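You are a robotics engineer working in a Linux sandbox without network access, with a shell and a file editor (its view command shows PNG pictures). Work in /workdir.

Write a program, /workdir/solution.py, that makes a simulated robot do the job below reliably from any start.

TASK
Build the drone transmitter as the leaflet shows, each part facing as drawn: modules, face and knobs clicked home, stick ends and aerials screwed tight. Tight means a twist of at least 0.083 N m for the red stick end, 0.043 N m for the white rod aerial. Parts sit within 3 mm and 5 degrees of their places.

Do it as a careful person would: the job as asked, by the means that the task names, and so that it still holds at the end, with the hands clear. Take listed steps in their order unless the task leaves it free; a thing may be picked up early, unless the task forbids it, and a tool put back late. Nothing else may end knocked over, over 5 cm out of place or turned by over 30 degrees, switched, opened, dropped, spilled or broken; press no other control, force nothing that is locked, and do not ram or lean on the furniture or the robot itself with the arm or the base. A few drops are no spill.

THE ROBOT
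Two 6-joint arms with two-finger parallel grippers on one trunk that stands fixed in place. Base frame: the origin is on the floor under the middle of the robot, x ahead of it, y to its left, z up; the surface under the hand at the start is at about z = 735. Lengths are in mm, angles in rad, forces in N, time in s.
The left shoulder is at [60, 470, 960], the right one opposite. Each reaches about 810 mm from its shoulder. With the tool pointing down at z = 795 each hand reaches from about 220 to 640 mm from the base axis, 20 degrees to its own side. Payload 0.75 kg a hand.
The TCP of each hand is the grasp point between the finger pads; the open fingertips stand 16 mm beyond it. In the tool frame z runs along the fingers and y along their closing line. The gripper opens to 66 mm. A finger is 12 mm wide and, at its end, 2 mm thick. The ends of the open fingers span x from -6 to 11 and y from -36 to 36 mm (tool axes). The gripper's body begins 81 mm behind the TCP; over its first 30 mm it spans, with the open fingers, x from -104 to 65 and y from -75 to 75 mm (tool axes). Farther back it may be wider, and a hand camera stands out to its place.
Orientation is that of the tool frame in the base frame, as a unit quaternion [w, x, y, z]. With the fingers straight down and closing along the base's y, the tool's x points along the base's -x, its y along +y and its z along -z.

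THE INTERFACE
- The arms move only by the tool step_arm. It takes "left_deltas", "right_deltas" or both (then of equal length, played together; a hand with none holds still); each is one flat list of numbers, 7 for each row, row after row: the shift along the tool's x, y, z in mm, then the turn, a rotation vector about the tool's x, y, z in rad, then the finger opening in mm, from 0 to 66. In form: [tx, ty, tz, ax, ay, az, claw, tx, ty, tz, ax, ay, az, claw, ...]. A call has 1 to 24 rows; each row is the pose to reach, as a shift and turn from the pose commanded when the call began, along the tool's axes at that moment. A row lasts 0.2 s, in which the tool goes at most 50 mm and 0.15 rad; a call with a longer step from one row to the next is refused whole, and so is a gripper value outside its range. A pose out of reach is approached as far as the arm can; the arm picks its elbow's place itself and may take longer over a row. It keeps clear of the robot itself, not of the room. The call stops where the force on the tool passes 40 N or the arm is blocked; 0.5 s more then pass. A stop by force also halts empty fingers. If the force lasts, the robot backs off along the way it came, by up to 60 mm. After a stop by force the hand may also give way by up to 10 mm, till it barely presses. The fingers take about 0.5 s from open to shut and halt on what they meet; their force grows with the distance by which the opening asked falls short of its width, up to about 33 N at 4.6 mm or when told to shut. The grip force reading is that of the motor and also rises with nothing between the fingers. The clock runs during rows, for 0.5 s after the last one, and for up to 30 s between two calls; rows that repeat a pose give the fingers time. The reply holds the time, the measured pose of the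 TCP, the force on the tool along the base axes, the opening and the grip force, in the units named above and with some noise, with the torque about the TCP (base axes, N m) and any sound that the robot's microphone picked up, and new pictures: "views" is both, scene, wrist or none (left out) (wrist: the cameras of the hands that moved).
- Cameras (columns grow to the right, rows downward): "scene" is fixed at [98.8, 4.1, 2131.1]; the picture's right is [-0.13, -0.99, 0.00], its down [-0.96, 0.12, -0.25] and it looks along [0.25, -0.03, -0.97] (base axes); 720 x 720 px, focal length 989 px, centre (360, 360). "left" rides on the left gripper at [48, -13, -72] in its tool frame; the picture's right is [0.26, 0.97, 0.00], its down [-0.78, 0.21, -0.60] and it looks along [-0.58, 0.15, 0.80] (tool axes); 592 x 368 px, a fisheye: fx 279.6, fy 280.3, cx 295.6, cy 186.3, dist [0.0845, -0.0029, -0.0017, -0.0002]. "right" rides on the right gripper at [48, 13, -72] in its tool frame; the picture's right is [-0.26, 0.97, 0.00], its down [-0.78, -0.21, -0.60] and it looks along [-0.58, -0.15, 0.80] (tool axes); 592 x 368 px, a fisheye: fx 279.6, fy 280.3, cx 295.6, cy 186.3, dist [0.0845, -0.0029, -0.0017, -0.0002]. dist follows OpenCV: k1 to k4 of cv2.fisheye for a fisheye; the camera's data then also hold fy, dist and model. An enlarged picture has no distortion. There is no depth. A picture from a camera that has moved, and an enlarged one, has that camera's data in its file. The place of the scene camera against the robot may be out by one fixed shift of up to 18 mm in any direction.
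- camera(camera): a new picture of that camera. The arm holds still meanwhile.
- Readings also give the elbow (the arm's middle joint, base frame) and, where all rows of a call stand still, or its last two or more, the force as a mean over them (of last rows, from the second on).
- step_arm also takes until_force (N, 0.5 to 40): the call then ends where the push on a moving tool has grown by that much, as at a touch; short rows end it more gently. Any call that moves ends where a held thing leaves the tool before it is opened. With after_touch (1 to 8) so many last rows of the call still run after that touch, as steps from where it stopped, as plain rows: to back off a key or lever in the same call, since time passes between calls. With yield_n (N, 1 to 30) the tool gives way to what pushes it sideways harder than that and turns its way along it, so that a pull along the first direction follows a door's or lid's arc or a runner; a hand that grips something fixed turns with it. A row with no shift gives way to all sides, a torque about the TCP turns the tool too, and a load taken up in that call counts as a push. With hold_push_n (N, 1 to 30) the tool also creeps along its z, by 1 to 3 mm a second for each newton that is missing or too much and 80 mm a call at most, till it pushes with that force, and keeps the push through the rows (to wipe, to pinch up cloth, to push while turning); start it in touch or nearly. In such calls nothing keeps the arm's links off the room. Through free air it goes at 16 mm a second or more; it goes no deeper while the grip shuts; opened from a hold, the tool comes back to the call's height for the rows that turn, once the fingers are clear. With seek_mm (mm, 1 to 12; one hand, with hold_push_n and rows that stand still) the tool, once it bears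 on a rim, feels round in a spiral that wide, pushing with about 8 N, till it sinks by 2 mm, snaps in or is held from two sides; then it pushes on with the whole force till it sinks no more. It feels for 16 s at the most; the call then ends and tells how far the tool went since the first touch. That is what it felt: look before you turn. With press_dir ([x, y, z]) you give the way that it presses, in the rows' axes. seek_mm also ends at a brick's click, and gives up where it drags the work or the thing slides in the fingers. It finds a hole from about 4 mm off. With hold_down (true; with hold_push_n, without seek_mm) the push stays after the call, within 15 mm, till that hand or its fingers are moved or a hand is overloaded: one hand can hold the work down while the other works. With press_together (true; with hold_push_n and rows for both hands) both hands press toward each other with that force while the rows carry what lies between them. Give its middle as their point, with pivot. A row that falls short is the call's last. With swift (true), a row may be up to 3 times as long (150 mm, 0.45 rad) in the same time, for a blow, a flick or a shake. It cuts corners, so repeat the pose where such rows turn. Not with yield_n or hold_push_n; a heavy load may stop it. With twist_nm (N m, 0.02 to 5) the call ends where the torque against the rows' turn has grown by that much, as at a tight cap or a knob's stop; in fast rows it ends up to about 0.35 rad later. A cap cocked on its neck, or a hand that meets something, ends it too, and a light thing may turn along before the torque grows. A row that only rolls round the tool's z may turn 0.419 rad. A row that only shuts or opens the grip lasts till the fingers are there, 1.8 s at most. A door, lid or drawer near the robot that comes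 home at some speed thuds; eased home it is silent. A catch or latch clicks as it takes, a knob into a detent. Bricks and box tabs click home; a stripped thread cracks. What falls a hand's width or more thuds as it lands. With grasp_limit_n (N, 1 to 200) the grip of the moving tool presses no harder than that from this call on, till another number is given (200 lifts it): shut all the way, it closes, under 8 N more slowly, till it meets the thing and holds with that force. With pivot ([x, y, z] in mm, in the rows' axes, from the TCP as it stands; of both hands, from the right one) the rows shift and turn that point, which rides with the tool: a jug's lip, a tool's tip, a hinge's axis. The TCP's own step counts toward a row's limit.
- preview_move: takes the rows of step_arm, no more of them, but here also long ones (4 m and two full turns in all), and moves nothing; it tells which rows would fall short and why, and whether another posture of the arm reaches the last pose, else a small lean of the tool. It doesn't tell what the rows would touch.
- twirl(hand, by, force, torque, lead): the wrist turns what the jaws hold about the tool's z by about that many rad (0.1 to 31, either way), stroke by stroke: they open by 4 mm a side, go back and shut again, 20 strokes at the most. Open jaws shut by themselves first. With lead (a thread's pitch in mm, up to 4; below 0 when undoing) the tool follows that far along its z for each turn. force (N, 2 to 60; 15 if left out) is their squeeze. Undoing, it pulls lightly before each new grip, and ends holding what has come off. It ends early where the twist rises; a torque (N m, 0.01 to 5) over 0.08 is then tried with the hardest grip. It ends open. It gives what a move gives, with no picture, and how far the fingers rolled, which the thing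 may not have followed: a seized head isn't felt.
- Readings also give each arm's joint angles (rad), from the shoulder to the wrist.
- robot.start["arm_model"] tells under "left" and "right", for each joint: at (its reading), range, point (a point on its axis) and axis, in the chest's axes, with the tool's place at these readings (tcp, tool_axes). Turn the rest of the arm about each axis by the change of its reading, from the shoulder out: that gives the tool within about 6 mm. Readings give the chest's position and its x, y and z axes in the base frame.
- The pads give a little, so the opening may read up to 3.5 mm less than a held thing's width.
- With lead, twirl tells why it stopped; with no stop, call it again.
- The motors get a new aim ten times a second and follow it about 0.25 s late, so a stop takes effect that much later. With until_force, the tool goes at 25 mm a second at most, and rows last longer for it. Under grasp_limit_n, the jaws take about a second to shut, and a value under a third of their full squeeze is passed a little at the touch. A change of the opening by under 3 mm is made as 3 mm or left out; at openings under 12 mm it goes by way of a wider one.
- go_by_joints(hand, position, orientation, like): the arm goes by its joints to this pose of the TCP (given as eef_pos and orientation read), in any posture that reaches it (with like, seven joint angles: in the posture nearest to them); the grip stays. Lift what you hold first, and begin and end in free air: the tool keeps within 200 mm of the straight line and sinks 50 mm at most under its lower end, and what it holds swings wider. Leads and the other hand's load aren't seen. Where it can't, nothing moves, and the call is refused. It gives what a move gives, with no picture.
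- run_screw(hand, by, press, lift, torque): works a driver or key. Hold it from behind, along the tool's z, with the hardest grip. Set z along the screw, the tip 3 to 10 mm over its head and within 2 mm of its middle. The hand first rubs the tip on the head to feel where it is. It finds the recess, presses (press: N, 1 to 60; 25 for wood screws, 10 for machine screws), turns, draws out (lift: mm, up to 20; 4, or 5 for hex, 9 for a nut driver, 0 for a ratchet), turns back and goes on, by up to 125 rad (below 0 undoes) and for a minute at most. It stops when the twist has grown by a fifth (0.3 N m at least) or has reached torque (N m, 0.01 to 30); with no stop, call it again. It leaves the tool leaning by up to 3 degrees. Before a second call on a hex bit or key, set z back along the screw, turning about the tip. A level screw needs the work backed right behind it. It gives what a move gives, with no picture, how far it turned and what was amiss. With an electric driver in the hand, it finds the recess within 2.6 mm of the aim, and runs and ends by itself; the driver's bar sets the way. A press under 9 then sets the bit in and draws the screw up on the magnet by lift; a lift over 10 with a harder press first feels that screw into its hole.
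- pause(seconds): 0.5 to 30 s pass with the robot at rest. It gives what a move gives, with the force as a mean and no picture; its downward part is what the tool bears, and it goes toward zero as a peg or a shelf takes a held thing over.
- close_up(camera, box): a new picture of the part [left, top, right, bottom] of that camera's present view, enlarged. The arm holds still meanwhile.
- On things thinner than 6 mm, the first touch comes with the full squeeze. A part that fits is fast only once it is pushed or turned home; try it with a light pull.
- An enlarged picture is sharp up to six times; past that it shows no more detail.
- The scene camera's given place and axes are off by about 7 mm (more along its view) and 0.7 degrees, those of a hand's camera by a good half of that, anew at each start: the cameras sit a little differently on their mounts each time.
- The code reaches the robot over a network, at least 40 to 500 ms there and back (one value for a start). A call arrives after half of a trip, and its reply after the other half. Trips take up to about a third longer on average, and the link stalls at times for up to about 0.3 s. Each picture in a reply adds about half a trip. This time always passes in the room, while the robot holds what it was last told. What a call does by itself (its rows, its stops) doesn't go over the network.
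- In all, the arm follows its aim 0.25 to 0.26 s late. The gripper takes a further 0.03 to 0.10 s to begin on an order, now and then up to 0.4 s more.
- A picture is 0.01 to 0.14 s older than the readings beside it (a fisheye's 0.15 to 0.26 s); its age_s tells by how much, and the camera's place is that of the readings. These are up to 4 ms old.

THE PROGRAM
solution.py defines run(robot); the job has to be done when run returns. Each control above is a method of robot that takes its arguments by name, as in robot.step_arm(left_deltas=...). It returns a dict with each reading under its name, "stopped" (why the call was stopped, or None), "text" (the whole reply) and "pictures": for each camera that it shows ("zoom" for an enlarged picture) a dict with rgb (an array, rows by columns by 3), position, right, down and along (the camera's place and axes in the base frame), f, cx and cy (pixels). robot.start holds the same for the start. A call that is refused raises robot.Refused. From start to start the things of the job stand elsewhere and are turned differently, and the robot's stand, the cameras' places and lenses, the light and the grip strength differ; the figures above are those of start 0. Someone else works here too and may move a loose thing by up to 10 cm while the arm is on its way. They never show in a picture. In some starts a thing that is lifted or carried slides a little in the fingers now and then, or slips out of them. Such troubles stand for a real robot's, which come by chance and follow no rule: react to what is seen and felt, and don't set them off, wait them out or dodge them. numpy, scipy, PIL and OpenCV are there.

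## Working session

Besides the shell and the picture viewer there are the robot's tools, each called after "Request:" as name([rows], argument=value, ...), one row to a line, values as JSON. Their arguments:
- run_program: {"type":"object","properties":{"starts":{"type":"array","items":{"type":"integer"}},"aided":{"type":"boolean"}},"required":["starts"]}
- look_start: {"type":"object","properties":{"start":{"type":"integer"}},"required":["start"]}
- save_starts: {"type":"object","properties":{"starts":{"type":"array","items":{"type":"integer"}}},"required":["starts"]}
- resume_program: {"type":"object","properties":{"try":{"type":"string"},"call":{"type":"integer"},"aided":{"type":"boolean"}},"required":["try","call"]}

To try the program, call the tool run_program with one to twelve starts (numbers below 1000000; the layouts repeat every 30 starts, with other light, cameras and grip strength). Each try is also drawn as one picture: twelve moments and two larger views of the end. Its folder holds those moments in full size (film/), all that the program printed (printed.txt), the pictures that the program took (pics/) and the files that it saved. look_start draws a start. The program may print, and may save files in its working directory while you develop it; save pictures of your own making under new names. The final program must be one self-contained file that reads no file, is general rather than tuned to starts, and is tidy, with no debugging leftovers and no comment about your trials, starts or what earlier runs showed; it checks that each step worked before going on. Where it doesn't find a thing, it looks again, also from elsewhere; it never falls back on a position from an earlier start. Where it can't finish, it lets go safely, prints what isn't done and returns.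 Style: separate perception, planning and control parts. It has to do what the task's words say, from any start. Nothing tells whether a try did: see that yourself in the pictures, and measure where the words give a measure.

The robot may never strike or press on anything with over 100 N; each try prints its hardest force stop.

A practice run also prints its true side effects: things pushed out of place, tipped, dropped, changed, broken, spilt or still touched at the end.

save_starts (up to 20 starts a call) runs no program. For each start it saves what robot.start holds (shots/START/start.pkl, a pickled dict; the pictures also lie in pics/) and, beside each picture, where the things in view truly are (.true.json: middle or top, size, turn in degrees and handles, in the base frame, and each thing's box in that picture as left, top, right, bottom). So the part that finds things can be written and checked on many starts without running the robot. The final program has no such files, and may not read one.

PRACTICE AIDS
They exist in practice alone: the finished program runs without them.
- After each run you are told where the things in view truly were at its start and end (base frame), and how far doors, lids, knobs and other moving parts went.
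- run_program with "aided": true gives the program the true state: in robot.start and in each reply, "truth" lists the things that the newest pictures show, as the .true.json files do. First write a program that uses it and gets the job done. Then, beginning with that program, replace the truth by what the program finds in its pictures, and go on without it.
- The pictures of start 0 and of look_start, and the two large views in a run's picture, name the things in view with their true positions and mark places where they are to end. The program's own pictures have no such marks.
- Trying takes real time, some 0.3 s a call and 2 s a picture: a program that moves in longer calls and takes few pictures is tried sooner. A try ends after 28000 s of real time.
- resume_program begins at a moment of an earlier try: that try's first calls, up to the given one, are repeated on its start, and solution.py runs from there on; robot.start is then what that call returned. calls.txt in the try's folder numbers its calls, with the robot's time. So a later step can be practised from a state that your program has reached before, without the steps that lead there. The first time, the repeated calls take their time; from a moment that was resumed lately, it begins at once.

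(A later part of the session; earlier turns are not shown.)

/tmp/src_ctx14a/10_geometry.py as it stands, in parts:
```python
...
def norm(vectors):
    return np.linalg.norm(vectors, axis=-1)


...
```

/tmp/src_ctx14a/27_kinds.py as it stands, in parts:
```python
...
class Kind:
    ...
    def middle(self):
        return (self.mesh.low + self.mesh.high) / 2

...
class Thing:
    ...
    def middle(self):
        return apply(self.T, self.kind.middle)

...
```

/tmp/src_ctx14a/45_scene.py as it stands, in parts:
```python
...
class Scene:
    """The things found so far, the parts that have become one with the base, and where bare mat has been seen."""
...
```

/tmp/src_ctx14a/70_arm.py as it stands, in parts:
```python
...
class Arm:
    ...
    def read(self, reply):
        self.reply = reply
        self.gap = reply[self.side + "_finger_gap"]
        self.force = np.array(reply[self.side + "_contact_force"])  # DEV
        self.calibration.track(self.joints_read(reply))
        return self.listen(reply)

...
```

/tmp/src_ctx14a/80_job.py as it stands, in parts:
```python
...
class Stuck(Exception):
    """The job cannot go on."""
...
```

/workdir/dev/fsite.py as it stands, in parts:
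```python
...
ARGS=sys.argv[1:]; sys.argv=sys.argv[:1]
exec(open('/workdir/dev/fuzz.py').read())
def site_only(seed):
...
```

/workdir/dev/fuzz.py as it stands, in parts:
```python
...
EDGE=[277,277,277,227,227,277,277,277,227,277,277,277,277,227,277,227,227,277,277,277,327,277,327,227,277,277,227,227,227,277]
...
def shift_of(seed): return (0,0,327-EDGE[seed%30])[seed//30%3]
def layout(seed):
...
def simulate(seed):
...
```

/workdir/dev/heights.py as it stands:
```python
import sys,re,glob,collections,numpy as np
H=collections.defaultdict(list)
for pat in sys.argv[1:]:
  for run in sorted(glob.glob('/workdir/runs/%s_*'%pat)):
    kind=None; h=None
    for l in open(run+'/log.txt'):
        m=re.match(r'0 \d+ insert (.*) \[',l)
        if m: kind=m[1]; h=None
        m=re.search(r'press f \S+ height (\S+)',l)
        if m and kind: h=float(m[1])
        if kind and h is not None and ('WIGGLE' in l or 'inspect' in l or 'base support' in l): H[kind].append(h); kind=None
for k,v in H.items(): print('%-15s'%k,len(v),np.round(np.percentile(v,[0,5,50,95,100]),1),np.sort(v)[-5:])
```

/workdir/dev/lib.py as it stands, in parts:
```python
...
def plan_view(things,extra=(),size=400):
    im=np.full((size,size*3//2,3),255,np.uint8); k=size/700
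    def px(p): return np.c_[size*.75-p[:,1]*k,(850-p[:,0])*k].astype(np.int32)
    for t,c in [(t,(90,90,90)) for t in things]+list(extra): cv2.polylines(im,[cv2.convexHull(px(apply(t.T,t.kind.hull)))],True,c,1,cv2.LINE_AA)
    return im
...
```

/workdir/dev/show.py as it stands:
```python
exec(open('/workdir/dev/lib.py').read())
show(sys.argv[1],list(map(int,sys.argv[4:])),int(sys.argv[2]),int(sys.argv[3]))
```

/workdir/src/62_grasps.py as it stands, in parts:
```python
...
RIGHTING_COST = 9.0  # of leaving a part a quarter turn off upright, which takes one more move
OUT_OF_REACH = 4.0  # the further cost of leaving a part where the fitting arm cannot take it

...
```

Request:
run_program(starts=[170,51,52,53,54,55,56,57,58,59,82,84])

```text
start 170: the program ran to its end; ended at 2634 s after 1872 calls; force stops 0; side effects: none; picture: runs/054_start170/film.png
truly, at the start (base frame, mm): grey transmitter base middle [605.0, -37.0, 749.0], turned -101.0 degrees; green transmitter board middle [677.0, 189.0, 743.0], turned -108.0 degrees; teal transmitter battery middle [444.0, 154.0, 747.0], turned 54.0 degrees; control stick unit middle [588.0, 165.0, 762.0], turned -24.0 degrees; orange toggle switch unit middle [420.0, 241.0, 761.0], turned -150.0 degrees; silver vibration motor middle [491.0, 261.0, 748.0], turned 30.0 degrees; control stick unit middle [703.0, 320.0, 762.0], turned -41.0 degrees; orange toggle switch unit middle [482.0, 417.0, 761.0], turned -78.0 degrees; silver vibration motor middle [475.0, 349.0, 748.0], turned -18.0 degrees; blue display module middle [390.0, 38.0, 744.0], turned -173.0 degrees; silver radio module middle [580.0, 225.0, 744.0], turned 160.0 degrees; cream transmitter face middle [576.0, -323.0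, 751.0], turned -76.0 degrees; red stick end middle [463.0, -117.0, 741.0], turned -165.0 degrees; yellow-topped knob middle [387.0, -349.0, 742.0], turned 87.0 degrees; white rod aerial middle [418.0, -241.0, 793.0], turned -122.0 degrees; red stick end middle [388.0, 121.0, 741.0], turned -71.0 degrees
truly, at the end (base frame, mm): grey transmitter base middle [445.0, -106.0, 749.0], turned 170.0 degrees; green transmitter board middle [444.0, -109.0, 749.0], turned 170.0 degrees; teal transmitter battery middle [454.0, -49.0, 753.0], turned 170.0 degrees; control stick unit middle [496.0, -112.0, 768.0], turned -9.0 degrees; orange toggle switch unit middle [494.0, -155.0, 767.0], turned -9.0 degrees; silver vibration motor middle [509.0, -62.0, 754.0], turned -60.0 degrees; control stick unit middle [394.0, -95.0, 768.0], turned 170.0 degrees; orange toggle switch unit middle [383.0, -136.0, 767.0], turned -10.0 degrees; silver vibration motor middle [399.0, -44.0, 754.0], turned 141.0 degrees; blue display module middle [447.0, -91.0, 760.0], turned 170.0 degrees; silver radio module middle [441.0, -128.0, 759.0], turned -10.0 degrees; cream transmitter face middle [447.0, -95.0, 772.0], turned 170.0 degrees; red stick end middle [496.0, -112.0, 795.0], turned 73.0 degrees; yellow-topped knob middle [465.0, -151.0, 782.0], turned -79.0 degrees; white rod aerial middle [394.0, -169.0, 803.0], turned -115.0 degrees; red stick end middle [394.0, -95.0, 795.0], turned -173.0 degrees
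built

start 51: the program ran to its end; ended at 2395 s after 1679 calls; force stops 0; side effects: none; picture: runs/054_start51/film.png
truly, at the start (base frame, mm): grey transmitter base middle [558.0, -41.0, 749.0], turned -92.0 degrees; green transmitter board middle [511.0, 219.0, 743.0], turned -40.0 degrees; teal transmitter battery middle [367.0, 32.0, 747.0], turned 65.0 degrees; control stick unit middle [691.0, 255.0, 762.0], turned 153.0 degrees; orange toggle switch unit middle [404.0, 285.0, 761.0], turned -163.0 degrees; silver vibration motor middle [504.0, 78.0, 748.0], turned -132.0 degrees; control stick unit middle [583.0, 94.0, 762.0], turned -81.0 degrees; orange toggle switch unit middle [377.0, 133.0, 761.0], turned -79.0 degrees; silver vibration motor middle [363.0, -44.0, 748.0], turned -103.0 degrees; blue display module middle [475.0, 336.0, 744.0], turned 168.0 degrees; silver radio module middle [666.0, 350.0, 744.0], turned 77.0 degrees; cream transmitter face middle [600.0, -348.0, 751.0], turned 6.0 degrees; red stick end middle [320.0, -177.0, 741.0], turned -28.0 degrees; yellow-topped knob middle [404.0, -515.0, 742.0], turned 158.0 degrees; white rod aerial middle [375.0, -331.0, 793.0], turned -114.0 degrees; red stick end middle [389.0, -162.0, 741.0], turned 86.0 degrees
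truly, at the end (base frame, mm): grey transmitter base middle [419.0, -194.0, 749.0], turned -144.0 degrees; green transmitter board middle [421.0, -197.0, 749.0], turned -143.0 degrees; teal transmitter battery middle [385.0, -148.0, 753.0], turned -144.0 degrees; control stick unit middle [376.0, -223.0, 768.0], turned -144.0 degrees; orange toggle switch unit middle [398.0, -260.0, 767.0], turned 36.0 degrees; silver vibration motor middle [342.0, -184.0, 754.0], turned -141.0 degrees; control stick unit middle [459.0, -161.0, 768.0], turned -144.0 degrees; orange toggle switch unit middle [488.0, -193.0, 767.0], turned -143.0 degrees; silver vibration motor middle [432.0, -118.0, 754.0], turned -143.0 degrees; blue display module middle [410.0, -183.0, 760.0], turned -143.0 degrees; silver radio module middle [432.0, -212.0, 759.0], turned 37.0 degrees; cream transmitter face middle [413.0, -186.0, 772.0], turned -143.0 degrees; red stick end middle [459.0, -161.0, 795.0], turned 134.0 degrees; yellow-topped knob middle [465.0, -211.0, 782.0], turned -150.0 degrees; white rod aerial middle [429.0, -275.0, 803.0], turned -98.0 degrees; red stick end middle [376.0, -223.0, 795.0], turned 134.0 degrees
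built

start 52: the program ran to its end; ended at 2726 s after 1846 calls; force stops 0; side effects: none; picture: runs/054_start52/film.png
truly, at the start (base frame, mm): grey transmitter base middle [527.0, 60.0, 749.0], turned 0.0 degrees; green transmitter board middle [708.0, 183.0, 743.0], turned -162.0 degrees; teal transmitter battery middle [377.0, -77.0, 747.0], turned 14.0 degrees; control stick unit middle [429.0, 256.0, 762.0], turned -81.0 degrees; orange toggle switch unit middle [583.0, 217.0, 761.0], turned 37.0 degrees; silver vibration motor middle [648.0, 155.0, 748.0], turned 138.0 degrees; control stick unit middle [471.0, 384.0, 762.0], turned -36.0 degrees; orange toggle switch unit middle [644.0, 307.0, 761.0], turned 162.0 degrees; silver vibration motor middle [497.0, 266.0, 748.0], turned 130.0 degrees; blue display module middle [628.0, 352.0, 744.0], turned -166.0 degrees; silver radio module middle [508.0, 193.0, 744.0], turned -126.0 degrees; cream transmitter face middle [650.0, -188.0, 751.0], turned -177.0 degrees; red stick end middle [512.0, -299.0, 741.0], turned 19.0 degrees; yellow-topped knob middle [438.0, -455.0, 742.0], turned -32.0 degrees; white rod aerial middle [450.0, -356.0, 793.0], turned -89.0 degrees; red stick end middle [432.0, -260.0, 741.0], turned 162.0 degrees
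truly, at the end (base frame, mm): grey transmitter base middle [430.0, -187.0, 749.0], turned 32.0 degrees; green transmitter board middle [429.0, -184.0, 749.0], turned 32.0 degrees; teal transmitter battery middle [461.0, -235.0, 753.0], turned 32.0 degrees; control stick unit middle [388.0, -216.0, 768.0], turned -148.0 degrees; orange toggle switch unit middle [362.0, -181.0, 767.0], turned 32.0 degrees; silver vibration motor middle [506.0, -203.0, 754.0], turned 140.0 degrees; control stick unit middle [476.0, -162.0, 768.0], turned 32.0 degrees; orange toggle switch unit middle [457.0, -122.0, 767.0], turned 31.0 degrees; silver vibration motor middle [411.0, -261.0, 754.0], turned 15.0 degrees; blue display module middle [438.0, -199.0, 760.0], turned 32.0 degrees; silver radio module middle [419.0, -168.0, 759.0], turned -148.0 degrees; cream transmitter face middle [436.0, -195.0, 772.0], turned 31.0 degrees; red stick end middle [476.0, -162.0, 795.0], turned 9.0 degrees; yellow-topped knob middle [432.0, -137.0, 782.0], turned -24.0 degrees; white rod aerial middle [427.0, -106.0, 803.0], turned -59.0 degrees; red stick end middle [388.0, -216.0, 795.0], turned 112.0 degrees
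built

start 53: the program ran to its end; ended at 2532 s after 1820 calls; force stops 1, the hardest at 40 N; side effects: none; picture: runs/054_start53/film.png
truly, at the start (base frame, mm): grey transmitter base middle [498.0, 108.0, 749.0], turned -150.0 degrees; green transmitter board middle [697.0, 354.0, 743.0], turned -38.0 degrees; teal transmitter battery middle [333.0, 266.0, 747.0], turned 24.0 degrees; control stick unit middle [379.0, 462.0, 762.0], turned 14.0 degrees; orange toggle switch unit middle [279.0, 343.0, 761.0], turned -139.0 degrees; silver vibration motor middle [426.0, 557.0, 748.0], turned -67.0 degrees; control stick unit middle [341.0, 180.0, 762.0], turned -13.0 degrees; orange toggle switch unit middle [504.0, 344.0, 761.0], turned 162.0 degrees; silver vibration motor middle [455.0, 346.0, 748.0], turned -165.0 degrees; blue display module middle [423.0, 260.0, 744.0], turned 56.0 degrees; silver radio module middle [487.0, 269.0, 744.0], turned 153.0 degrees; cream transmitter face middle [483.0, -162.0, 751.0], turned 98.0 degrees; red stick end middle [370.0, -49.0, 741.0], turned -7.0 degrees; yellow-topped knob middle [308.0, 118.0, 742.0], turned 148.0 degrees; white rod aerial middle [339.0, -160.0, 793.0], turned -93.0 degrees; red stick end middle [314.0, -103.0, 741.0], turned 126.0 degrees
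truly, at the end (base frame, mm): grey transmitter base middle [477.0, -283.0, 749.0], turned -157.0 degrees; green transmitter board middle [478.0, -285.0, 749.0], turned -157.0 degrees; teal transmitter battery middle [454.0, -229.0, 753.0], turned -157.0 degrees; control stick unit middle [428.0, -301.0, 768.0], turned 23.0 degrees; orange toggle switch unit middle [545.0, -298.0, 767.0], turned -157.0 degrees; silver vibration motor middle [405.0, -255.0, 754.0], turned -28.0 degrees; control stick unit middle [524.0, -260.0, 768.0], turned 23.0 degrees; orange toggle switch unit middle [441.0, -342.0, 767.0], turned -157.0 degrees; silver vibration motor middle [508.0, -211.0, 754.0], turned 128.0 degrees; blue display module middle [471.0, -269.0, 760.0], turned -157.0 degrees; silver radio module middle [486.0, -303.0, 759.0], turned 23.0 degrees; cream transmitter face middle [473.0, -273.0, 772.0], turned -157.0 degrees; red stick end middle [524.0, -260.0, 795.0], turned -47.0 degrees; yellow-topped knob middle [469.0, -331.0, 782.0], turned 34.0 degrees; white rod aerial middle [468.0, -363.0, 803.0], turned -127.0 degrees; red stick end middle [428.0, -301.0, 795.0], turned -15.0 degrees
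built

start 54: the program ran to its end; ended at 3118 s after 1921 calls; force stops 0; side effects: none; picture: runs/054_start54/film.png
truly, at the start (base frame, mm): grey transmitter base middle [514.0, 157.0, 749.0], turned -89.0 degrees; green transmitter board middle [673.0, 500.0, 743.0], turned 140.0 degrees; teal transmitter battery middle [435.0, 473.0, 747.0], turned -102.0 degrees; control stick unit middle [370.0, 588.0, 762.0], turned -178.0 degrees; orange toggle switch unit middle [533.0, 275.0, 761.0], turned -128.0 degrees; silver vibration motor middle [310.0, 395.0, 748.0], turned 94.0 degrees; control stick unit middle [529.0, 430.0, 762.0], turned -160.0 degrees; orange toggle switch unit middle [632.0, 240.0, 761.0], turned 105.0 degrees; silver vibration motor middle [632.0, 166.0, 748.0], turned 129.0 degrees; blue display module middle [376.0, 357.0, 744.0], turned 163.0 degrees; silver radio module middle [511.0, 510.0, 744.0], turned -173.0 degrees; cream transmitter face middle [603.0, -71.0, 751.0], turned 118.0 degrees; red stick end middle [464.0, -172.0, 741.0], turned 167.0 degrees; yellow-topped knob middle [381.0, -20.0, 742.0], turned 83.0 degrees; white rod aerial middle [306.0, -98.0, 793.0], turned -81.0 degrees; red stick end middle [368.0, 184.0, 741.0], turned -167.0 degrees
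truly, at the end (base frame, mm): grey transmitter base middle [439.0, -175.0, 749.0], turned -122.0 degrees; green transmitter board middle [442.0, -177.0, 749.0], turned -122.0 degrees; teal transmitter battery middle [391.0, -144.0, 753.0], turned -122.0 degrees; control stick unit middle [409.0, -217.0, 768.0], turned 57.0 degrees; orange toggle switch unit middle [503.0, -149.0, 767.0], turned -122.0 degrees; silver vibration motor middle [364.0, -193.0, 754.0], turned -119.0 degrees; control stick unit middle [465.0, -129.0, 768.0], turned -123.0 degrees; orange toggle switch unit middle [444.0, -244.0, 767.0], turned 58.0 degrees; silver vibration motor middle [424.0, -99.0, 754.0], turned 47.0 degrees; blue display module middle [427.0, -167.0, 760.0], turned -122.0 degrees; silver radio module middle [458.0, -187.0, 759.0], turned -122.0 degrees; cream transmitter face middle [430.0, -169.0, 772.0], turned -122.0 degrees; red stick end middle [465.0, -129.0, 795.0], turned 39.0 degrees; yellow-topped knob middle [489.0, -174.0, 782.0], turned 80.0 degrees; white rod aerial middle [478.0, -247.0, 803.0], turned -107.0 degrees; red stick end middle [409.0, -217.0, 795.0], turned 108.0 degrees
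built

start 55: the program ran to its end; ended at 2160 s after 1605 calls; force stops 0; side effects: none; picture: runs/054_start55/film.png
truly, at the start (base frame, mm): grey transmitter base middle [461.0, -115.0, 749.0], turned -87.0 degrees; green transmitter board middle [334.0, 223.0, 743.0], turned -123.0 degrees; teal transmitter battery middle [291.0, -222.0, 747.0], turned 48.0 degrees; control stick unit middle [375.0, 64.0, 762.0], turned -130.0 degrees; orange toggle switch unit middle [449.0, 353.0, 761.0], turned 57.0 degrees; silver vibration motor middle [403.0, 123.0, 748.0], turned 5.0 degrees; control stick unit middle [471.0, 203.0, 762.0], turned 61.0 degrees; orange toggle switch unit middle [624.0, -75.0, 761.0], turned 48.0 degrees; silver vibration motor middle [607.0, -137.0, 748.0], turned 25.0 degrees; blue display module middle [265.0, 33.0, 744.0], turned 102.0 degrees; silver radio module middle [570.0, 69.0, 744.0], turned -41.0 degrees; cream transmitter face middle [524.0, -331.0, 751.0], turned 68.0 degrees; red stick end middle [330.0, -113.0, 741.0], turned 123.0 degrees; yellow-topped knob middle [306.0, -540.0, 742.0], turned 140.0 degrees; white rod aerial middle [274.0, -411.0, 793.0], turned -75.0 degrees; red stick end middle [332.0, -13.0, 741.0], turned 19.0 degrees
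truly, at the end (base frame, mm): grey transmitter base middle [382.0, -178.0, 749.0], turned -89.0 degrees; green transmitter board middle [386.0, -178.0, 749.0], turned -89.0 degrees; teal transmitter battery middle [325.0, -179.0, 753.0], turned -89.0 degrees; control stick unit middle [379.0, -126.0, 768.0], turned -89.0 degrees; orange toggle switch unit middle [424.0, -233.0, 767.0], turned 91.0 degrees; silver vibration motor middle [330.0, -235.0, 754.0], turned -38.0 degrees; control stick unit middle [381.0, -230.0, 768.0], turned 91.0 degrees; orange toggle switch unit middle [421.0, -121.0, 767.0], turned 91.0 degrees; blue display module middle [368.0, -179.0, 760.0], turned -89.0 degrees; silver radio module middle [405.0, -178.0, 759.0], turned 91.0 degrees; cream transmitter face middle [372.0, -179.0, 772.0], turned -89.0 degrees; red stick end middle [379.0, -126.0, 795.0], turned -168.0 degrees; yellow-topped knob middle [423.0, -150.0, 782.0], turned -153.0 degrees; white rod aerial middle [452.0, -137.0, 803.0], turned 16.0 degrees; red stick end middle [381.0, -230.0, 795.0], turned -172.0 degrees; yellow-topped knob middle [424.0, -204.0, 782.0], turned -154.0 degrees
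built

start 56: the program ran to its end; ended at 2151 s after 1669 calls; force stops 0; side effects: none; picture: runs/054_start56/film.png
truly, at the start (base frame, mm): grey transmitter base middle [405.0, -3.0, 749.0], turned 83.0 degrees; green transmitter board middle [263.0, 256.0, 743.0], turned -12.0 degrees; teal transmitter battery middle [585.0, 249.0, 747.0], turned 57.0 degrees; control stick unit middle [378.0, 277.0, 762.0], turned -174.0 degrees; orange toggle switch unit middle [355.0, 128.0, 761.0], turned -179.0 degrees; silver vibration motor middle [410.0, 391.0, 748.0], turned 173.0 degrees; control stick unit middle [401.0, 451.0, 762.0], turned 3.0 degrees; orange toggle switch unit middle [356.0, 179.0, 761.0], turned -13.0 degrees; silver vibration motor middle [554.0, 91.0, 748.0], turned 117.0 degrees; blue display module middle [463.0, 147.0, 744.0], turned -98.0 degrees; silver radio module middle [277.0, 15.0, 744.0], turned -72.0 degrees; cream transmitter face middle [533.0, -384.0, 751.0], turned -135.0 degrees; red stick end middle [374.0, -203.0, 741.0], turned 144.0 degrees; yellow-topped knob middle [508.0, -228.0, 742.0], turned -105.0 degrees; white rod aerial middle [300.0, -268.0, 793.0], turned -98.0 degrees; red stick end middle [240.0, 135.0, 741.0], turned -87.0 degrees
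truly, at the end (base frame, mm): grey transmitter base middle [386.0, -158.0, 749.0], turned 54.0 degrees; green transmitter board middle [383.0, -156.0, 749.0], turned 54.0 degrees; teal transmitter battery middle [433.0, -191.0, 753.0], turned 54.0 degrees; control stick unit middle [357.0, -201.0, 768.0], turned -126.0 degrees; orange toggle switch unit middle [320.0, -180.0, 767.0], turned -126.0 degrees; silver vibration motor middle [462.0, -144.0, 754.0], turned 178.0 degrees; control stick unit middle [418.0, -117.0, 768.0], turned 53.0 degrees; orange toggle switch unit middle [387.0, -89.0, 767.0], turned 54.0 degrees; silver vibration motor middle [397.0, -235.0, 754.0], turned 127.0 degrees; blue display module middle [398.0, -166.0, 760.0], turned 54.0 degrees; silver radio module middle [368.0, -144.0, 759.0], turned -126.0 degrees; cream transmitter face middle [394.0, -164.0, 772.0], turned 53.0 degrees; red stick end middle [357.0, -201.0, 795.0], turned 155.0 degrees; yellow-topped knob middle [337.0, -155.0, 782.0], turned -123.0 degrees; white rod aerial middle [353.0, -84.0, 803.0], turned -52.0 degrees; red stick end middle [418.0, -117.0, 795.0], turned 31.0 degrees
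built

start 57: the program ran to its end; ended at 2302 s after 1739 calls; force stops 0; side effects: none; picture: runs/054_start57/film.png
truly, at the start (base frame, mm): grey transmitter base middle [469.0, -78.0, 749.0], turned 104.0 degrees; green transmitter board middle [423.0, 253.0, 743.0], turned 146.0 degrees; teal transmitter battery middle [565.0, 134.0, 747.0], turned 158.0 degrees; control stick unit middle [373.0, 136.0, 762.0], turned -8.0 degrees; orange toggle switch unit middle [460.0, 383.0, 761.0], turned -32.0 degrees; silver vibration motor middle [421.0, -260.0, 748.0], turned -20.0 degrees; control stick unit middle [316.0, 239.0, 762.0], turned 91.0 degrees; orange toggle switch unit middle [600.0, 341.0, 761.0], turned 142.0 degrees; silver vibration motor middle [472.0, 165.0, 748.0], turned 45.0 degrees; blue display module middle [593.0, 243.0, 744.0], turned 60.0 degrees; silver radio module middle [255.0, 84.0, 744.0], turned 14.0 degrees; cream transmitter face middle [565.0, -325.0, 751.0], turned -71.0 degrees; red stick end middle [315.0, -53.0, 741.0], turned -81.0 degrees; yellow-topped knob middle [339.0, -112.0, 742.0], turned -134.0 degrees; white rod aerial middle [352.0, -242.0, 793.0], turned -100.0 degrees; red stick end middle [243.0, -366.0, 741.0], turned -133.0 degrees
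truly, at the end (base frame, mm): grey transmitter base middle [305.0, -105.0, 749.0], turned 87.0 degrees; green transmitter board middle [301.0, -105.0, 749.0], turned 87.0 degrees; teal transmitter battery middle [362.0, -108.0, 753.0], turned 87.0 degrees; control stick unit middle [305.0, -157.0, 768.0], turned 87.0 degrees; orange toggle switch unit middle [262.0, -159.0, 767.0], turned 87.0 degrees; silver vibration motor middle [355.0, -163.0, 754.0], turned 131.0 degrees; control stick unit middle [310.0, -53.0, 768.0], turned 86.0 degrees; orange toggle switch unit middle [267.0, -47.0, 767.0], turned 87.0 degrees; silver vibration motor middle [361.0, -52.0, 754.0], turned -48.0 degrees; blue display module middle [319.0, -105.0, 760.0], turned 87.0 degrees; silver radio module middle [282.0, -104.0, 759.0], turned 87.0 degrees; cream transmitter face middle [315.0, -106.0, 772.0], turned 87.0 degrees; red stick end middle [310.0, -53.0, 795.0], turned -175.0 degrees; yellow-topped knob middle [262.0, -130.0, 782.0], turned -57.0 degrees; white rod aerial middle [236.0, -61.0, 803.0], turned -63.0 degrees; red stick end middle [305.0, -157.0, 795.0], turned -13.0 degrees
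built

start 58: the program ran to its end; ended at 2458 s after 1739 calls; force stops 0; side effects: none; picture: runs/054_start58/film.png
truly, at the start (base frame, mm): grey transmitter base middle [439.0, -40.0, 749.0], turned -91.0 degrees; green transmitter board middle [590.0, 56.0, 743.0], turned 12.0 degrees; teal transmitter battery middle [327.0, 135.0, 747.0], turned 135.0 degrees; control stick unit middle [406.0, 273.0, 762.0], turned 21.0 degrees; orange toggle switch unit middle [476.0, 327.0, 761.0], turned 96.0 degrees; silver vibration motor middle [290.0, -83.0, 748.0], turned 52.0 degrees; control stick unit middle [327.0, 393.0, 762.0], turned 103.0 degrees; orange toggle switch unit middle [604.0, 370.0, 761.0], turned 149.0 degrees; silver vibration motor middle [324.0, 293.0, 748.0], turned 82.0 degrees; blue display module middle [607.0, -16.0, 744.0], turned -5.0 degrees; silver radio module middle [312.0, 232.0, 744.0], turned -33.0 degrees; cream transmitter face middle [566.0, -341.0, 751.0], turned 89.0 degrees; red stick end middle [427.0, -200.0, 741.0], turned 12.0 degrees; yellow-topped knob middle [417.0, -338.0, 742.0], turned 173.0 degrees; white rod aerial middle [362.0, -291.0, 793.0], turned -103.0 degrees; red stick end middle [336.0, -177.0, 741.0], turned 106.0 degrees
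truly, at the end (base frame, mm): grey transmitter base middle [380.0, -153.0, 749.0], turned -110.0 degrees; green transmitter board middle [384.0, -154.0, 749.0], turned -110.0 degrees; teal transmitter battery middle [327.0, -133.0, 753.0], turned -110.0 degrees; control stick unit middle [396.0, -103.0, 768.0], turned 70.0 degrees; orange toggle switch unit middle [438.0, -114.0, 767.0], turned 70.0 degrees; silver vibration motor middle [350.0, -82.0, 754.0], turned 96.0 degrees; control stick unit middle [360.0, -201.0, 768.0], turned -110.0 degrees; orange toggle switch unit middle [399.0, -220.0, 767.0], turned 70.0 degrees; silver vibration motor middle [311.0, -187.0, 754.0], turned 104.0 degrees; blue display module middle [367.0, -148.0, 760.0], turned -110.0 degrees; silver radio module middle [402.0, -160.0, 759.0], turned 70.0 degrees; cream transmitter face middle [371.0, -149.0, 772.0], turned -110.0 degrees; red stick end middle [360.0, -201.0, 795.0], turned -178.0 degrees; yellow-topped knob middle [429.0, -141.0, 782.0], turned 49.0 degrees; white rod aerial middle [433.0, -215.0, 803.0], turned -94.0 degrees; red stick end middle [396.0, -103.0, 795.0], turned 138.0 degrees
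built

start 59: the program ran to its end; ended at 2625 s after 1740 calls; force stops 0; side effects: none; picture: runs/054_start59/film.png
truly, at the start (base frame, mm): grey transmitter base middle [502.0, -72.0, 749.0], turned 153.0 degrees; green transmitter board middle [364.0, 236.0, 743.0], turned -17.0 degrees; teal transmitter battery middle [522.0, 125.0, 747.0], turned 63.0 degrees; control stick unit middle [394.0, 120.0, 762.0], turned -146.0 degrees; orange toggle switch unit middle [469.0, 109.0, 761.0], turned -130.0 degrees; silver vibration motor middle [614.0, 126.0, 748.0], turned 139.0 degrees; control stick unit middle [447.0, 243.0, 762.0], turned 37.0 degrees; orange toggle switch unit middle [541.0, 284.0, 761.0], turned -175.0 degrees; silver vibration motor middle [343.0, -1.0, 748.0], turned -40.0 degrees; blue display module middle [614.0, 240.0, 744.0], turned 179.0 degrees; silver radio module middle [538.0, 190.0, 744.0], turned -20.0 degrees; cream transmitter face middle [542.0, -297.0, 751.0], turned -87.0 degrees; red stick end middle [465.0, -452.0, 741.0], turned 10.0 degrees; yellow-topped knob middle [423.0, -218.0, 742.0], turned 13.0 degrees; white rod aerial middle [389.0, -345.0, 793.0], turned -120.0 degrees; red stick end middle [342.0, -71.0, 741.0], turned -112.0 degrees
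truly, at the end (base frame, mm): grey transmitter base middle [365.0, -165.0, 749.0], turned 178.0 degrees; green transmitter board middle [365.0, -169.0, 749.0], turned 178.0 degrees; teal transmitter battery middle [367.0, -108.0, 753.0], turned 178.0 degrees; control stick unit middle [417.0, -164.0, 768.0], turned 178.0 degrees; orange toggle switch unit middle [420.0, -207.0, 767.0], turned 178.0 degrees; silver vibration motor middle [311.0, -110.0, 754.0], turned 120.0 degrees; control stick unit middle [313.0, -161.0, 768.0], turned 178.0 degrees; orange toggle switch unit middle [308.0, -203.0, 767.0], turned 178.0 degrees; silver vibration motor middle [423.0, -113.0, 754.0], turned -66.0 degrees; blue display module middle [366.0, -151.0, 760.0], turned 178.0 degrees; silver radio module middle [365.0, -188.0, 759.0], turned -2.0 degrees; cream transmitter face middle [366.0, -155.0, 772.0], turned 178.0 degrees; red stick end middle [313.0, -161.0, 795.0], turned 132.0 degrees; yellow-topped knob middle [337.0, -206.0, 782.0], turned 48.0 degrees; white rod aerial middle [323.0, -234.0, 803.0], turned -92.0 degrees; red stick end middle [417.0, -164.0, 795.0], turned -54.0 degrees
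built

start 82: the program ran to its end; ended at 2302 s after 1773 calls; force stops 0; side effects: none; picture: runs/054_start82/film.png
truly, at the start (base frame, mm): grey transmitter base middle [527.0, 60.0, 749.0], turned 0.0 degrees; green transmitter board middle [708.0, 183.0, 743.0], turned -162.0 degrees; teal transmitter battery middle [377.0, -77.0, 747.0], turned 14.0 degrees; control stick unit middle [429.0, 256.0, 762.0], turned -81.0 degrees; orange toggle switch unit middle [583.0, 217.0, 761.0], turned 37.0 degrees; silver vibration motor middle [648.0, 155.0, 748.0], turned 138.0 degrees; control stick unit middle [471.0, 384.0, 762.0], turned -36.0 degrees; orange toggle switch unit middle [644.0, 307.0, 761.0], turned 162.0 degrees; silver vibration motor middle [497.0, 266.0, 748.0], turned 130.0 degrees; blue display module middle [628.0, 352.0, 744.0], turned -166.0 degrees; silver radio module middle [508.0, 193.0, 744.0], turned -126.0 degrees; cream transmitter face middle [650.0, -188.0, 751.0], turned -177.0 degrees; red stick end middle [512.0, -299.0, 741.0], turned 19.0 degrees; yellow-topped knob middle [438.0, -455.0, 742.0], turned -32.0 degrees; white rod aerial middle [450.0, -356.0, 793.0], turned -89.0 degrees; red stick end middle [432.0, -260.0, 741.0], turned 162.0 degrees
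truly, at the end (base frame, mm): grey transmitter base middle [434.0, -181.0, 749.0], turned 28.0 degrees; green transmitter board middle [433.0, -178.0, 749.0], turned 28.0 degrees; teal transmitter battery middle [461.0, -231.0, 753.0], turned 28.0 degrees; control stick unit middle [390.0, -207.0, 768.0], turned -152.0 degrees; orange toggle switch unit middle [366.0, -171.0, 767.0], turned 28.0 degrees; silver vibration motor middle [509.0, -202.0, 754.0], turned 134.0 degrees; control stick unit middle [482.0, -159.0, 768.0], turned 28.0 degrees; orange toggle switch unit middle [465.0, -119.0, 767.0], turned 28.0 degrees; silver vibration motor middle [410.0, -254.0, 754.0], turned -13.0 degrees; blue display module middle [442.0, -193.0, 760.0], turned 28.0 degrees; silver radio module middle [424.0, -161.0, 759.0], turned -152.0 degrees; cream transmitter face middle [439.0, -190.0, 772.0], turned 28.0 degrees; red stick end middle [482.0, -159.0, 795.0], turned 110.0 degrees; yellow-topped knob middle [439.0, -131.0, 782.0], turned -97.0 degrees; white rod aerial middle [437.0, -100.0, 803.0], turned -62.0 degrees; red stick end middle [390.0, -207.0, 795.0], turned -29.0 degrees
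built

start 84: the program ran to its end; ended at 2840 s after 1925 calls; force stops 0; side effects: none; picture: runs/054_start84/film.png
truly, at the start (base frame, mm): grey transmitter base middle [514.0, 157.0, 749.0], turned -89.0 degrees; green transmitter board middle [673.0, 500.0, 743.0], turned 140.0 degrees; teal transmitter battery middle [435.0, 473.0, 747.0], turned -102.0 degrees; control stick unit middle [370.0, 588.0, 762.0], turned -178.0 degrees; orange toggle switch unit middle [533.0, 275.0, 761.0], turned -128.0 degrees; silver vibration motor middle [310.0, 395.0, 748.0], turned 94.0 degrees; control stick unit middle [529.0, 430.0, 762.0], turned -160.0 degrees; orange toggle switch unit middle [632.0, 240.0, 761.0], turned 105.0 degrees; silver vibration motor middle [632.0, 166.0, 748.0], turned 129.0 degrees; blue display module middle [376.0, 357.0, 744.0], turned 163.0 degrees; silver radio module middle [511.0, 510.0, 744.0], turned -173.0 degrees; cream transmitter face middle [603.0, -71.0, 751.0], turned 118.0 degrees; red stick end middle [464.0, -172.0, 741.0], turned 167.0 degrees; yellow-topped knob middle [381.0, -20.0, 742.0], turned 83.0 degrees; white rod aerial middle [306.0, -98.0, 793.0], turned -81.0 degrees; red stick end middle [368.0, 184.0, 741.0], turned -167.0 degrees
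truly, at the end (base frame, mm): grey transmitter base middle [441.0, -170.0, 749.0], turned -119.0 degrees; green transmitter board middle [444.0, -171.0, 749.0], turned -119.0 degrees; teal transmitter battery middle [391.0, -142.0, 753.0], turned -119.0 degrees; control stick unit middle [414.0, -214.0, 768.0], turned 60.0 degrees; orange toggle switch unit middle [504.0, -140.0, 767.0], turned -119.0 degrees; silver vibration motor middle [367.0, -192.0, 754.0], turned 155.0 degrees; control stick unit middle [465.0, -123.0, 768.0], turned -119.0 degrees; orange toggle switch unit middle [449.0, -238.0, 767.0], turned 61.0 degrees; silver vibration motor middle [422.0, -95.0, 754.0], turned 34.0 degrees; blue display module middle [429.0, -162.0, 760.0], turned -120.0 degrees; silver radio module middle [461.0, -180.0, 759.0], turned -119.0 degrees; cream transmitter face middle [432.0, -164.0, 772.0], turned -119.0 degrees; red stick end middle [465.0, -123.0, 795.0], turned 57.0 degrees; yellow-topped knob middle [491.0, -166.0, 782.0], turned 84.0 degrees; white rod aerial middle [483.0, -239.0, 803.0], turned -105.0 degrees; red stick end middle [414.0, -214.0, 795.0], turned 57.0 degrees
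built
```

```bash
cd /workdir; python3 dev/sum.py 054 | cut -c1-300 | head -14; python3 dev/heights.py 054 2>&1 | cut -c1-200 | head -14; cat /tmp/f14a.txt /tmp/f14b.txt | wc -l; cat /tmp/f14a.txt /tmp/f14b.txt | grep -v " ok " | cut -c1-220 | head -20; pgrep -f fuzz.py | wc -l
```

```text
054_start51 (17) END 1679 calls, t 2395 cpu 56
054_start52 (17) END 1846 calls, t 2726 cpu 57
054_start53 (17) 346:board is not where it was; 403:STOP(the force on the tool passed its l); END 1820 calls, t 2532 cpu 65
054_start54 (17) 541:insp radio module s0.65 [0.1 -0.1 -1.2|-1.2 2.9 0.3]; 896:insp toggle switch s0.65 [-0.3 -0.5 2.8|0.2 0.0 -0.3]; 990:insp toggle switch s0.68 [-0.1 -0.5 2.7|0.3 0.1 0.3]; END 1921 calls, t 3118 cpu 61
054_start55 (17) END 1605 calls, t 2160 cpu 55
054_start56 (17) 867:stick unit slipped; END 1669 calls, t 2150 cpu 60
054_start57 (17) 240:battery slipped; 717:insp toggle switch s0.65 [0.2 -0.3 2.8|0.2 -0.2 -0.0]; 809:insp toggle switch s0.68 [0.2 -0.3 3.2|0.3 -0.2 0.2]; 1069:WIGGLE; END 1739 calls, t 2302 cpu 56
054_start58 (17) END 1739 calls, t 2458 cpu 55
054_start59 (17) END 1740 calls, t 2625 cpu 59
054_start82 (17) END 1773 calls, t 2302 cpu 57
054_start84 (17) 909:insp toggle switch s0.69 [-0.2 -0.4 2.8|0.3 -0.1 -0.1]; END 1925 calls, t 2840 cpu 62
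054_start170 (17) 1157:WIGGLE; 1204:WIGGLE; END 1872 calls, t 2634 cpu 67
battery         12 [-0.1 -0.1  0.2  0.9  1.3] [0.3 0.3 0.4 0.6 1.3]
board           12 [-0.9 -0.8 -0.6 -0.2 -0.1] [-0.5 -0.3 -0.2 -0.2 -0.1]
radio module    12 [-0.9 -0.8 -0.4  0.2  0.3] [-0.4 -0.2 -0.1  0.2  0.3]
display module  12 [-1.1 -1.1 -0.6 -0.2  0. ] [-0.6 -0.6 -0.6 -0.3 -0. ]
motor           24 [-2.4 -1.8 -0.4  0.3  0.3] [0.1 0.2 0.3 0.3 0.3]
toggle switch   24 [-0.4 -0.4  0.2  0.9  1.3] [0.5 0.6 0.6 0.9 1.3]
stick unit      24 [0.4 0.6 1.  1.4 1.6] [1.3 1.4 1.4 1.4 1.6]
face            12 [-1.6 -1.4 -0.8 -0.2  0.2] [-0.6 -0.6 -0.6 -0.5  0.2]
knob            24 [-2.2 -2.1 -1.4  4.4  4.5] [-0.7 -0.6  4.1  4.4  4.5]
stick end       24 [-0.6 -0.3  0.7  1.2  1.2] [1.  1.  1.  1.2 1.2]
aerial          24 [0.  0.7 3.4 4.2 5.6] [3.9 3.9 4.  4.2 5.6]
257
111 EXC  self.read(self.robot.step_arm(**{self.side + "_deltas": np.ravel(rows).tolist()}, **options))                       ^^^^^^^^^^^^^^^^^^^ AttributeError: 'FakeRobot' object has no attribute 'step_arm'  moves 9 max
118 EXC  self.read(self.robot.step_arm(**{self.side + "_deltas": np.ravel(rows).tolist()}, **options))                       ^^^^^^^^^^^^^^^^^^^ AttributeError: 'FakeRobot' object has no attribute 'step_arm'  moves 13 ma
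221 STUCK one step takes too many moves (battery) moves 30 maxd 0 Br183@0 Br156@0 45s
226 EXC  self.read(self.robot.step_arm(**{self.side + "_deltas": np.ravel(rows).tolist()}, **options))                       ^^^^^^^^^^^^^^^^^^^ AttributeError: 'FakeRobot' object has no attribute 'step_arm'  moves 9 max
230 STUCK one step takes too many moves (battery) moves 30 maxd 0 Br56@0 battery/l24 battery/l22 battery/l22 battery/l22 battery/l22 battery/l22 battery/l22 battery/l22 battery/l22 battery/l22 battery/l22 battery/l22 bat
251 STUCK one step takes too many moves (motor) moves 36 maxd 668 Bl120@0 battery/r11 fit battery 7 board/l14 fit radio m 5 fit motor 7 motor/l11 35s
2
```

```bash
cd /workdir; W=170 dev/lg 054_start53 3 385 425 | cut -c1-170 | head -30; sed -n 398,406p runs/054_start53/calls.txt | cut -c1-220; cat /tmp/f14a.txt /tmp/f14b.txt | grep -E "^(111|118|226) " | cut -c200-420; python3 dev/show.py 054_start53 3 400 396 402 407
```

```text
386   judge board gain 2.14 support 0.72
386   judge board gain 1.56 support 0.47
386   locate board [0.1 -0.4 -0.5 | -0.0 0.0 -0.1]
386 CHECKPOINT t 526 cpu 20
388 take right board [304.4 -20.8 742.4] lean 0 cost 1.5
392   judge board gain 2.16 support 0.69
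392   judge board gain 1.70 support 0.40
392   locate board [0.0 0.0 0.0 | -0.0 -0.0 -0.0]
395   judge board gain 1.97 support 0.73
395   judge board gain 1.53 support 0.45
395   locate board [-0.1 -0.2 0.2 | -0.0 0.0 0.0]
396     settle [-0.1 1.6 0.9 | 0.3 -0.1 0.2] step [0.0 -0.0 -0.0 4.2 -6.5 -0.0] got [0.2 -0.1 0.2 2.2 -8.6 0.2]
398     settle [0.1 -0.6 -1.4 | -0.1 0.3 -0.2] step [-0.0 2.6 0.0 -0.0 -0.0 0.0] got [-0.0 0.4 1.0 0.4 -3.0 0.3]
399     settle [0.1 -0.8 -0.9 | -0.2 0.3 -0.2] step [-0.0 2.0 -0.0 -2.2 0.0 0.0] got [-0.4 3.3 0.4 -4.2 -1.2 3.2]
399   at grip [-0.5 0.1 0.8 | 0.1 0.4 -0.1]
400   press f 0 height -1.8 miss [-0.0 0.3 1.8 | 0.2 0.4 -0.1] F [-3.5 -6.2 6.2] gap 35.30 wait 0
401   press f 1 height -1.9 miss [-0.1 0.2 1.9 | 0.1 0.4 -0.2] F [-1.0 -3.7 10.5] gap 35.30 wait 0
402   press f 2 height -1.9 miss [-0.2 0.0 1.9 | 0.1 0.5 -0.2] F [-1.4 -2.0 13.5] gap 35.30 wait 0
403 REPLY step_arm stopped in row 2 (right hand): the force on the tool passed its limit at 40 N (the readings are from after the stop); the commanded pose is now the m
403   gap 18.4 of 20.0 [-0.1 -0.3 1.7 | 0.1 0.4 0.1]
406   load support 0.67 [-0.9 0.0 0.2 | -0.4 -0.0 0.3]
406 insert board [0.0 14.0 6.0]
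410   base support 0.74 [0.0 -0.1 -0.1 | 0.0 0.1 -0.0]
413     settle [0.6 0.1 -1.3 | 0.2 0.0 -0.1] step [-0.0 2.6 0.0 -0.0 -5.0 0.0] got [-0.5 4.2 0.7 0.1 -8.0 2.2]
414   load support 0.72 [0.1 0.0 -0.1 | 0.1 0.1 0.1]
414   base support 0.74 [0.0 -0.3 0.5 | -0.0 -0.0 0.0]
414   align [0.2 -0.2 1.4 | 0.3 0.0 0.1]
415   press f 0 height 13.6 miss [0.2 -0.5 -13.6 | 0.3 -0.0 0.1] F [-2.9 -0.6 2.8] gap 18.40 wait 0
416   press f 0 height 11.9 miss [0.1 -0.5 -11.9 | 0.3 0.0 0.1] F [-1.4 -1.2 2.7] gap 18.40 wait 0
417   press f 0 height 9.3 miss [0.2 -0.1 -9.3 | 0.4 -0.1 -0.2] F [-2.6 -2.5 2.5] gap 18.40 wait 0
398 546.3 s step_arm
399 547.6 s step_arm
400 549.0 s step_arm
401 550.5 s step_arm
402 552.0 s step_arm
403 552.8 s step_arm
404 554.5 s step_arm
405 556.1 s step_arm
406 556.3 s close_up
tep_arm'  moves 9 maxd 548 Br8@0 16s
tep_arm'  moves 13 maxd 520 Br4@0 14s
tep_arm'  moves 9 maxd 512 Br4@0 23s
```

View /tmp/m.png

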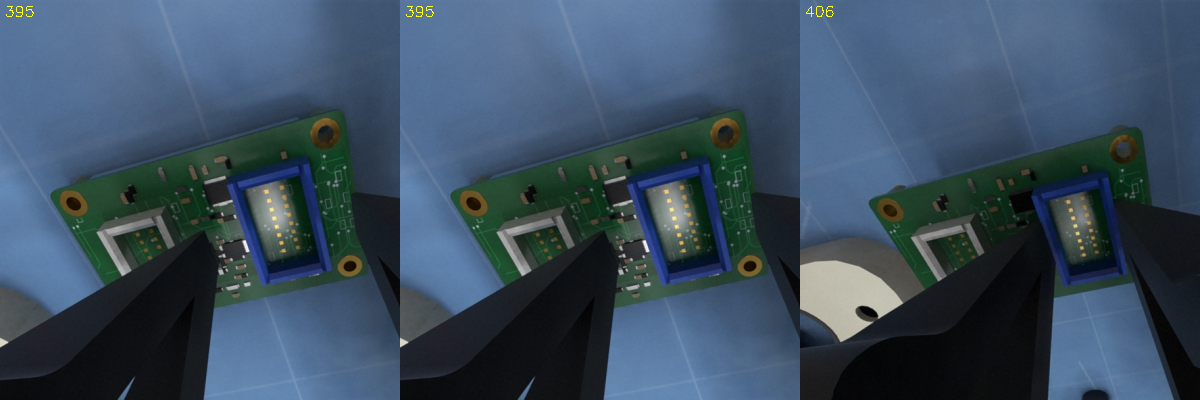

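```bash
cd /workdir; cat > /tmp/t7.py <<'E'
import sys; S=list(map(int,sys.argv[1:])); sys.argv=sys.argv[:1]
exec(open('/workdir/dev/fuzz.py').read())
MOST_MOVES=8; ims=[]
_fg=Scene.forget
def fg(self,t): print('  cannot take',t.kind.name,t.middle[:2].round(),'d %d %d'%(norm(t.middle[:2]-(60,470)),norm(t.middle[:2]-(60,-470)))); marks.append((t,(255,0,0))); raise Stuck('x')
Scene.forget=fg
for s in S:
    marks=[]; a=plan_view(layout(s),size=260); cv2.putText(a,'%d e%d'%(s,EDGE[s%30]+shift_of(s)),(5,15),0,.5,(255,0,0))
    job,txt=simulate(s); print(txt[:150]); ims+=[a,plan_view(job.scene.things,marks,size=260)]
cv2.imwrite('/tmp/p%d.png'%S[0],np.vstack([np.hstack(ims[k:k+2]) for k in range(0,len(ims),2)])[...,::-1])
E
(python3 /tmp/t7.py 111 118 226 > /tmp/a.txt 2>&1 & python3 /tmp/t7.py 221 230 251 > /tmp/b.txt 2>&1; wait); cat /tmp/a.txt /tmp/b.txt | cut -c1-160 | head -20; python3 -c "
import cv2,numpy as np
cv2.imwrite('/tmp/m.png',np.hstack([cv2.imread('/tmp/p111.png'),cv2.imread('/tmp/p221.png')]))"
```

```text
  cannot take knob [ 656. -139.] d 852 682
111 STUCK x (knob) moves 9 maxd 548 Br8@0
  cannot take stick end [ 248. -164.] d 661 359
118 STUCK x (stick end) moves 13 maxd 520 Br4@0
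  cannot take knob [232. -92.] d 588 415
226 STUCK x (knob) moves 9 maxd 512 Br4@0
221 STUCK one step takes too many moves (battery) moves 8 maxd 0 Br183@0 Br156@0
230 STUCK one step takes too many moves (battery) moves 8 maxd 0 Br56@0 battery/l24 battery/l22 battery/l22 battery/l22
251 STUCK one step takes too many moves (motor) moves 14 maxd 668 Bl120@0 battery/r11 fit battery 7 board/l14 fit radio m 5 fit motor 7 motor/l11
```

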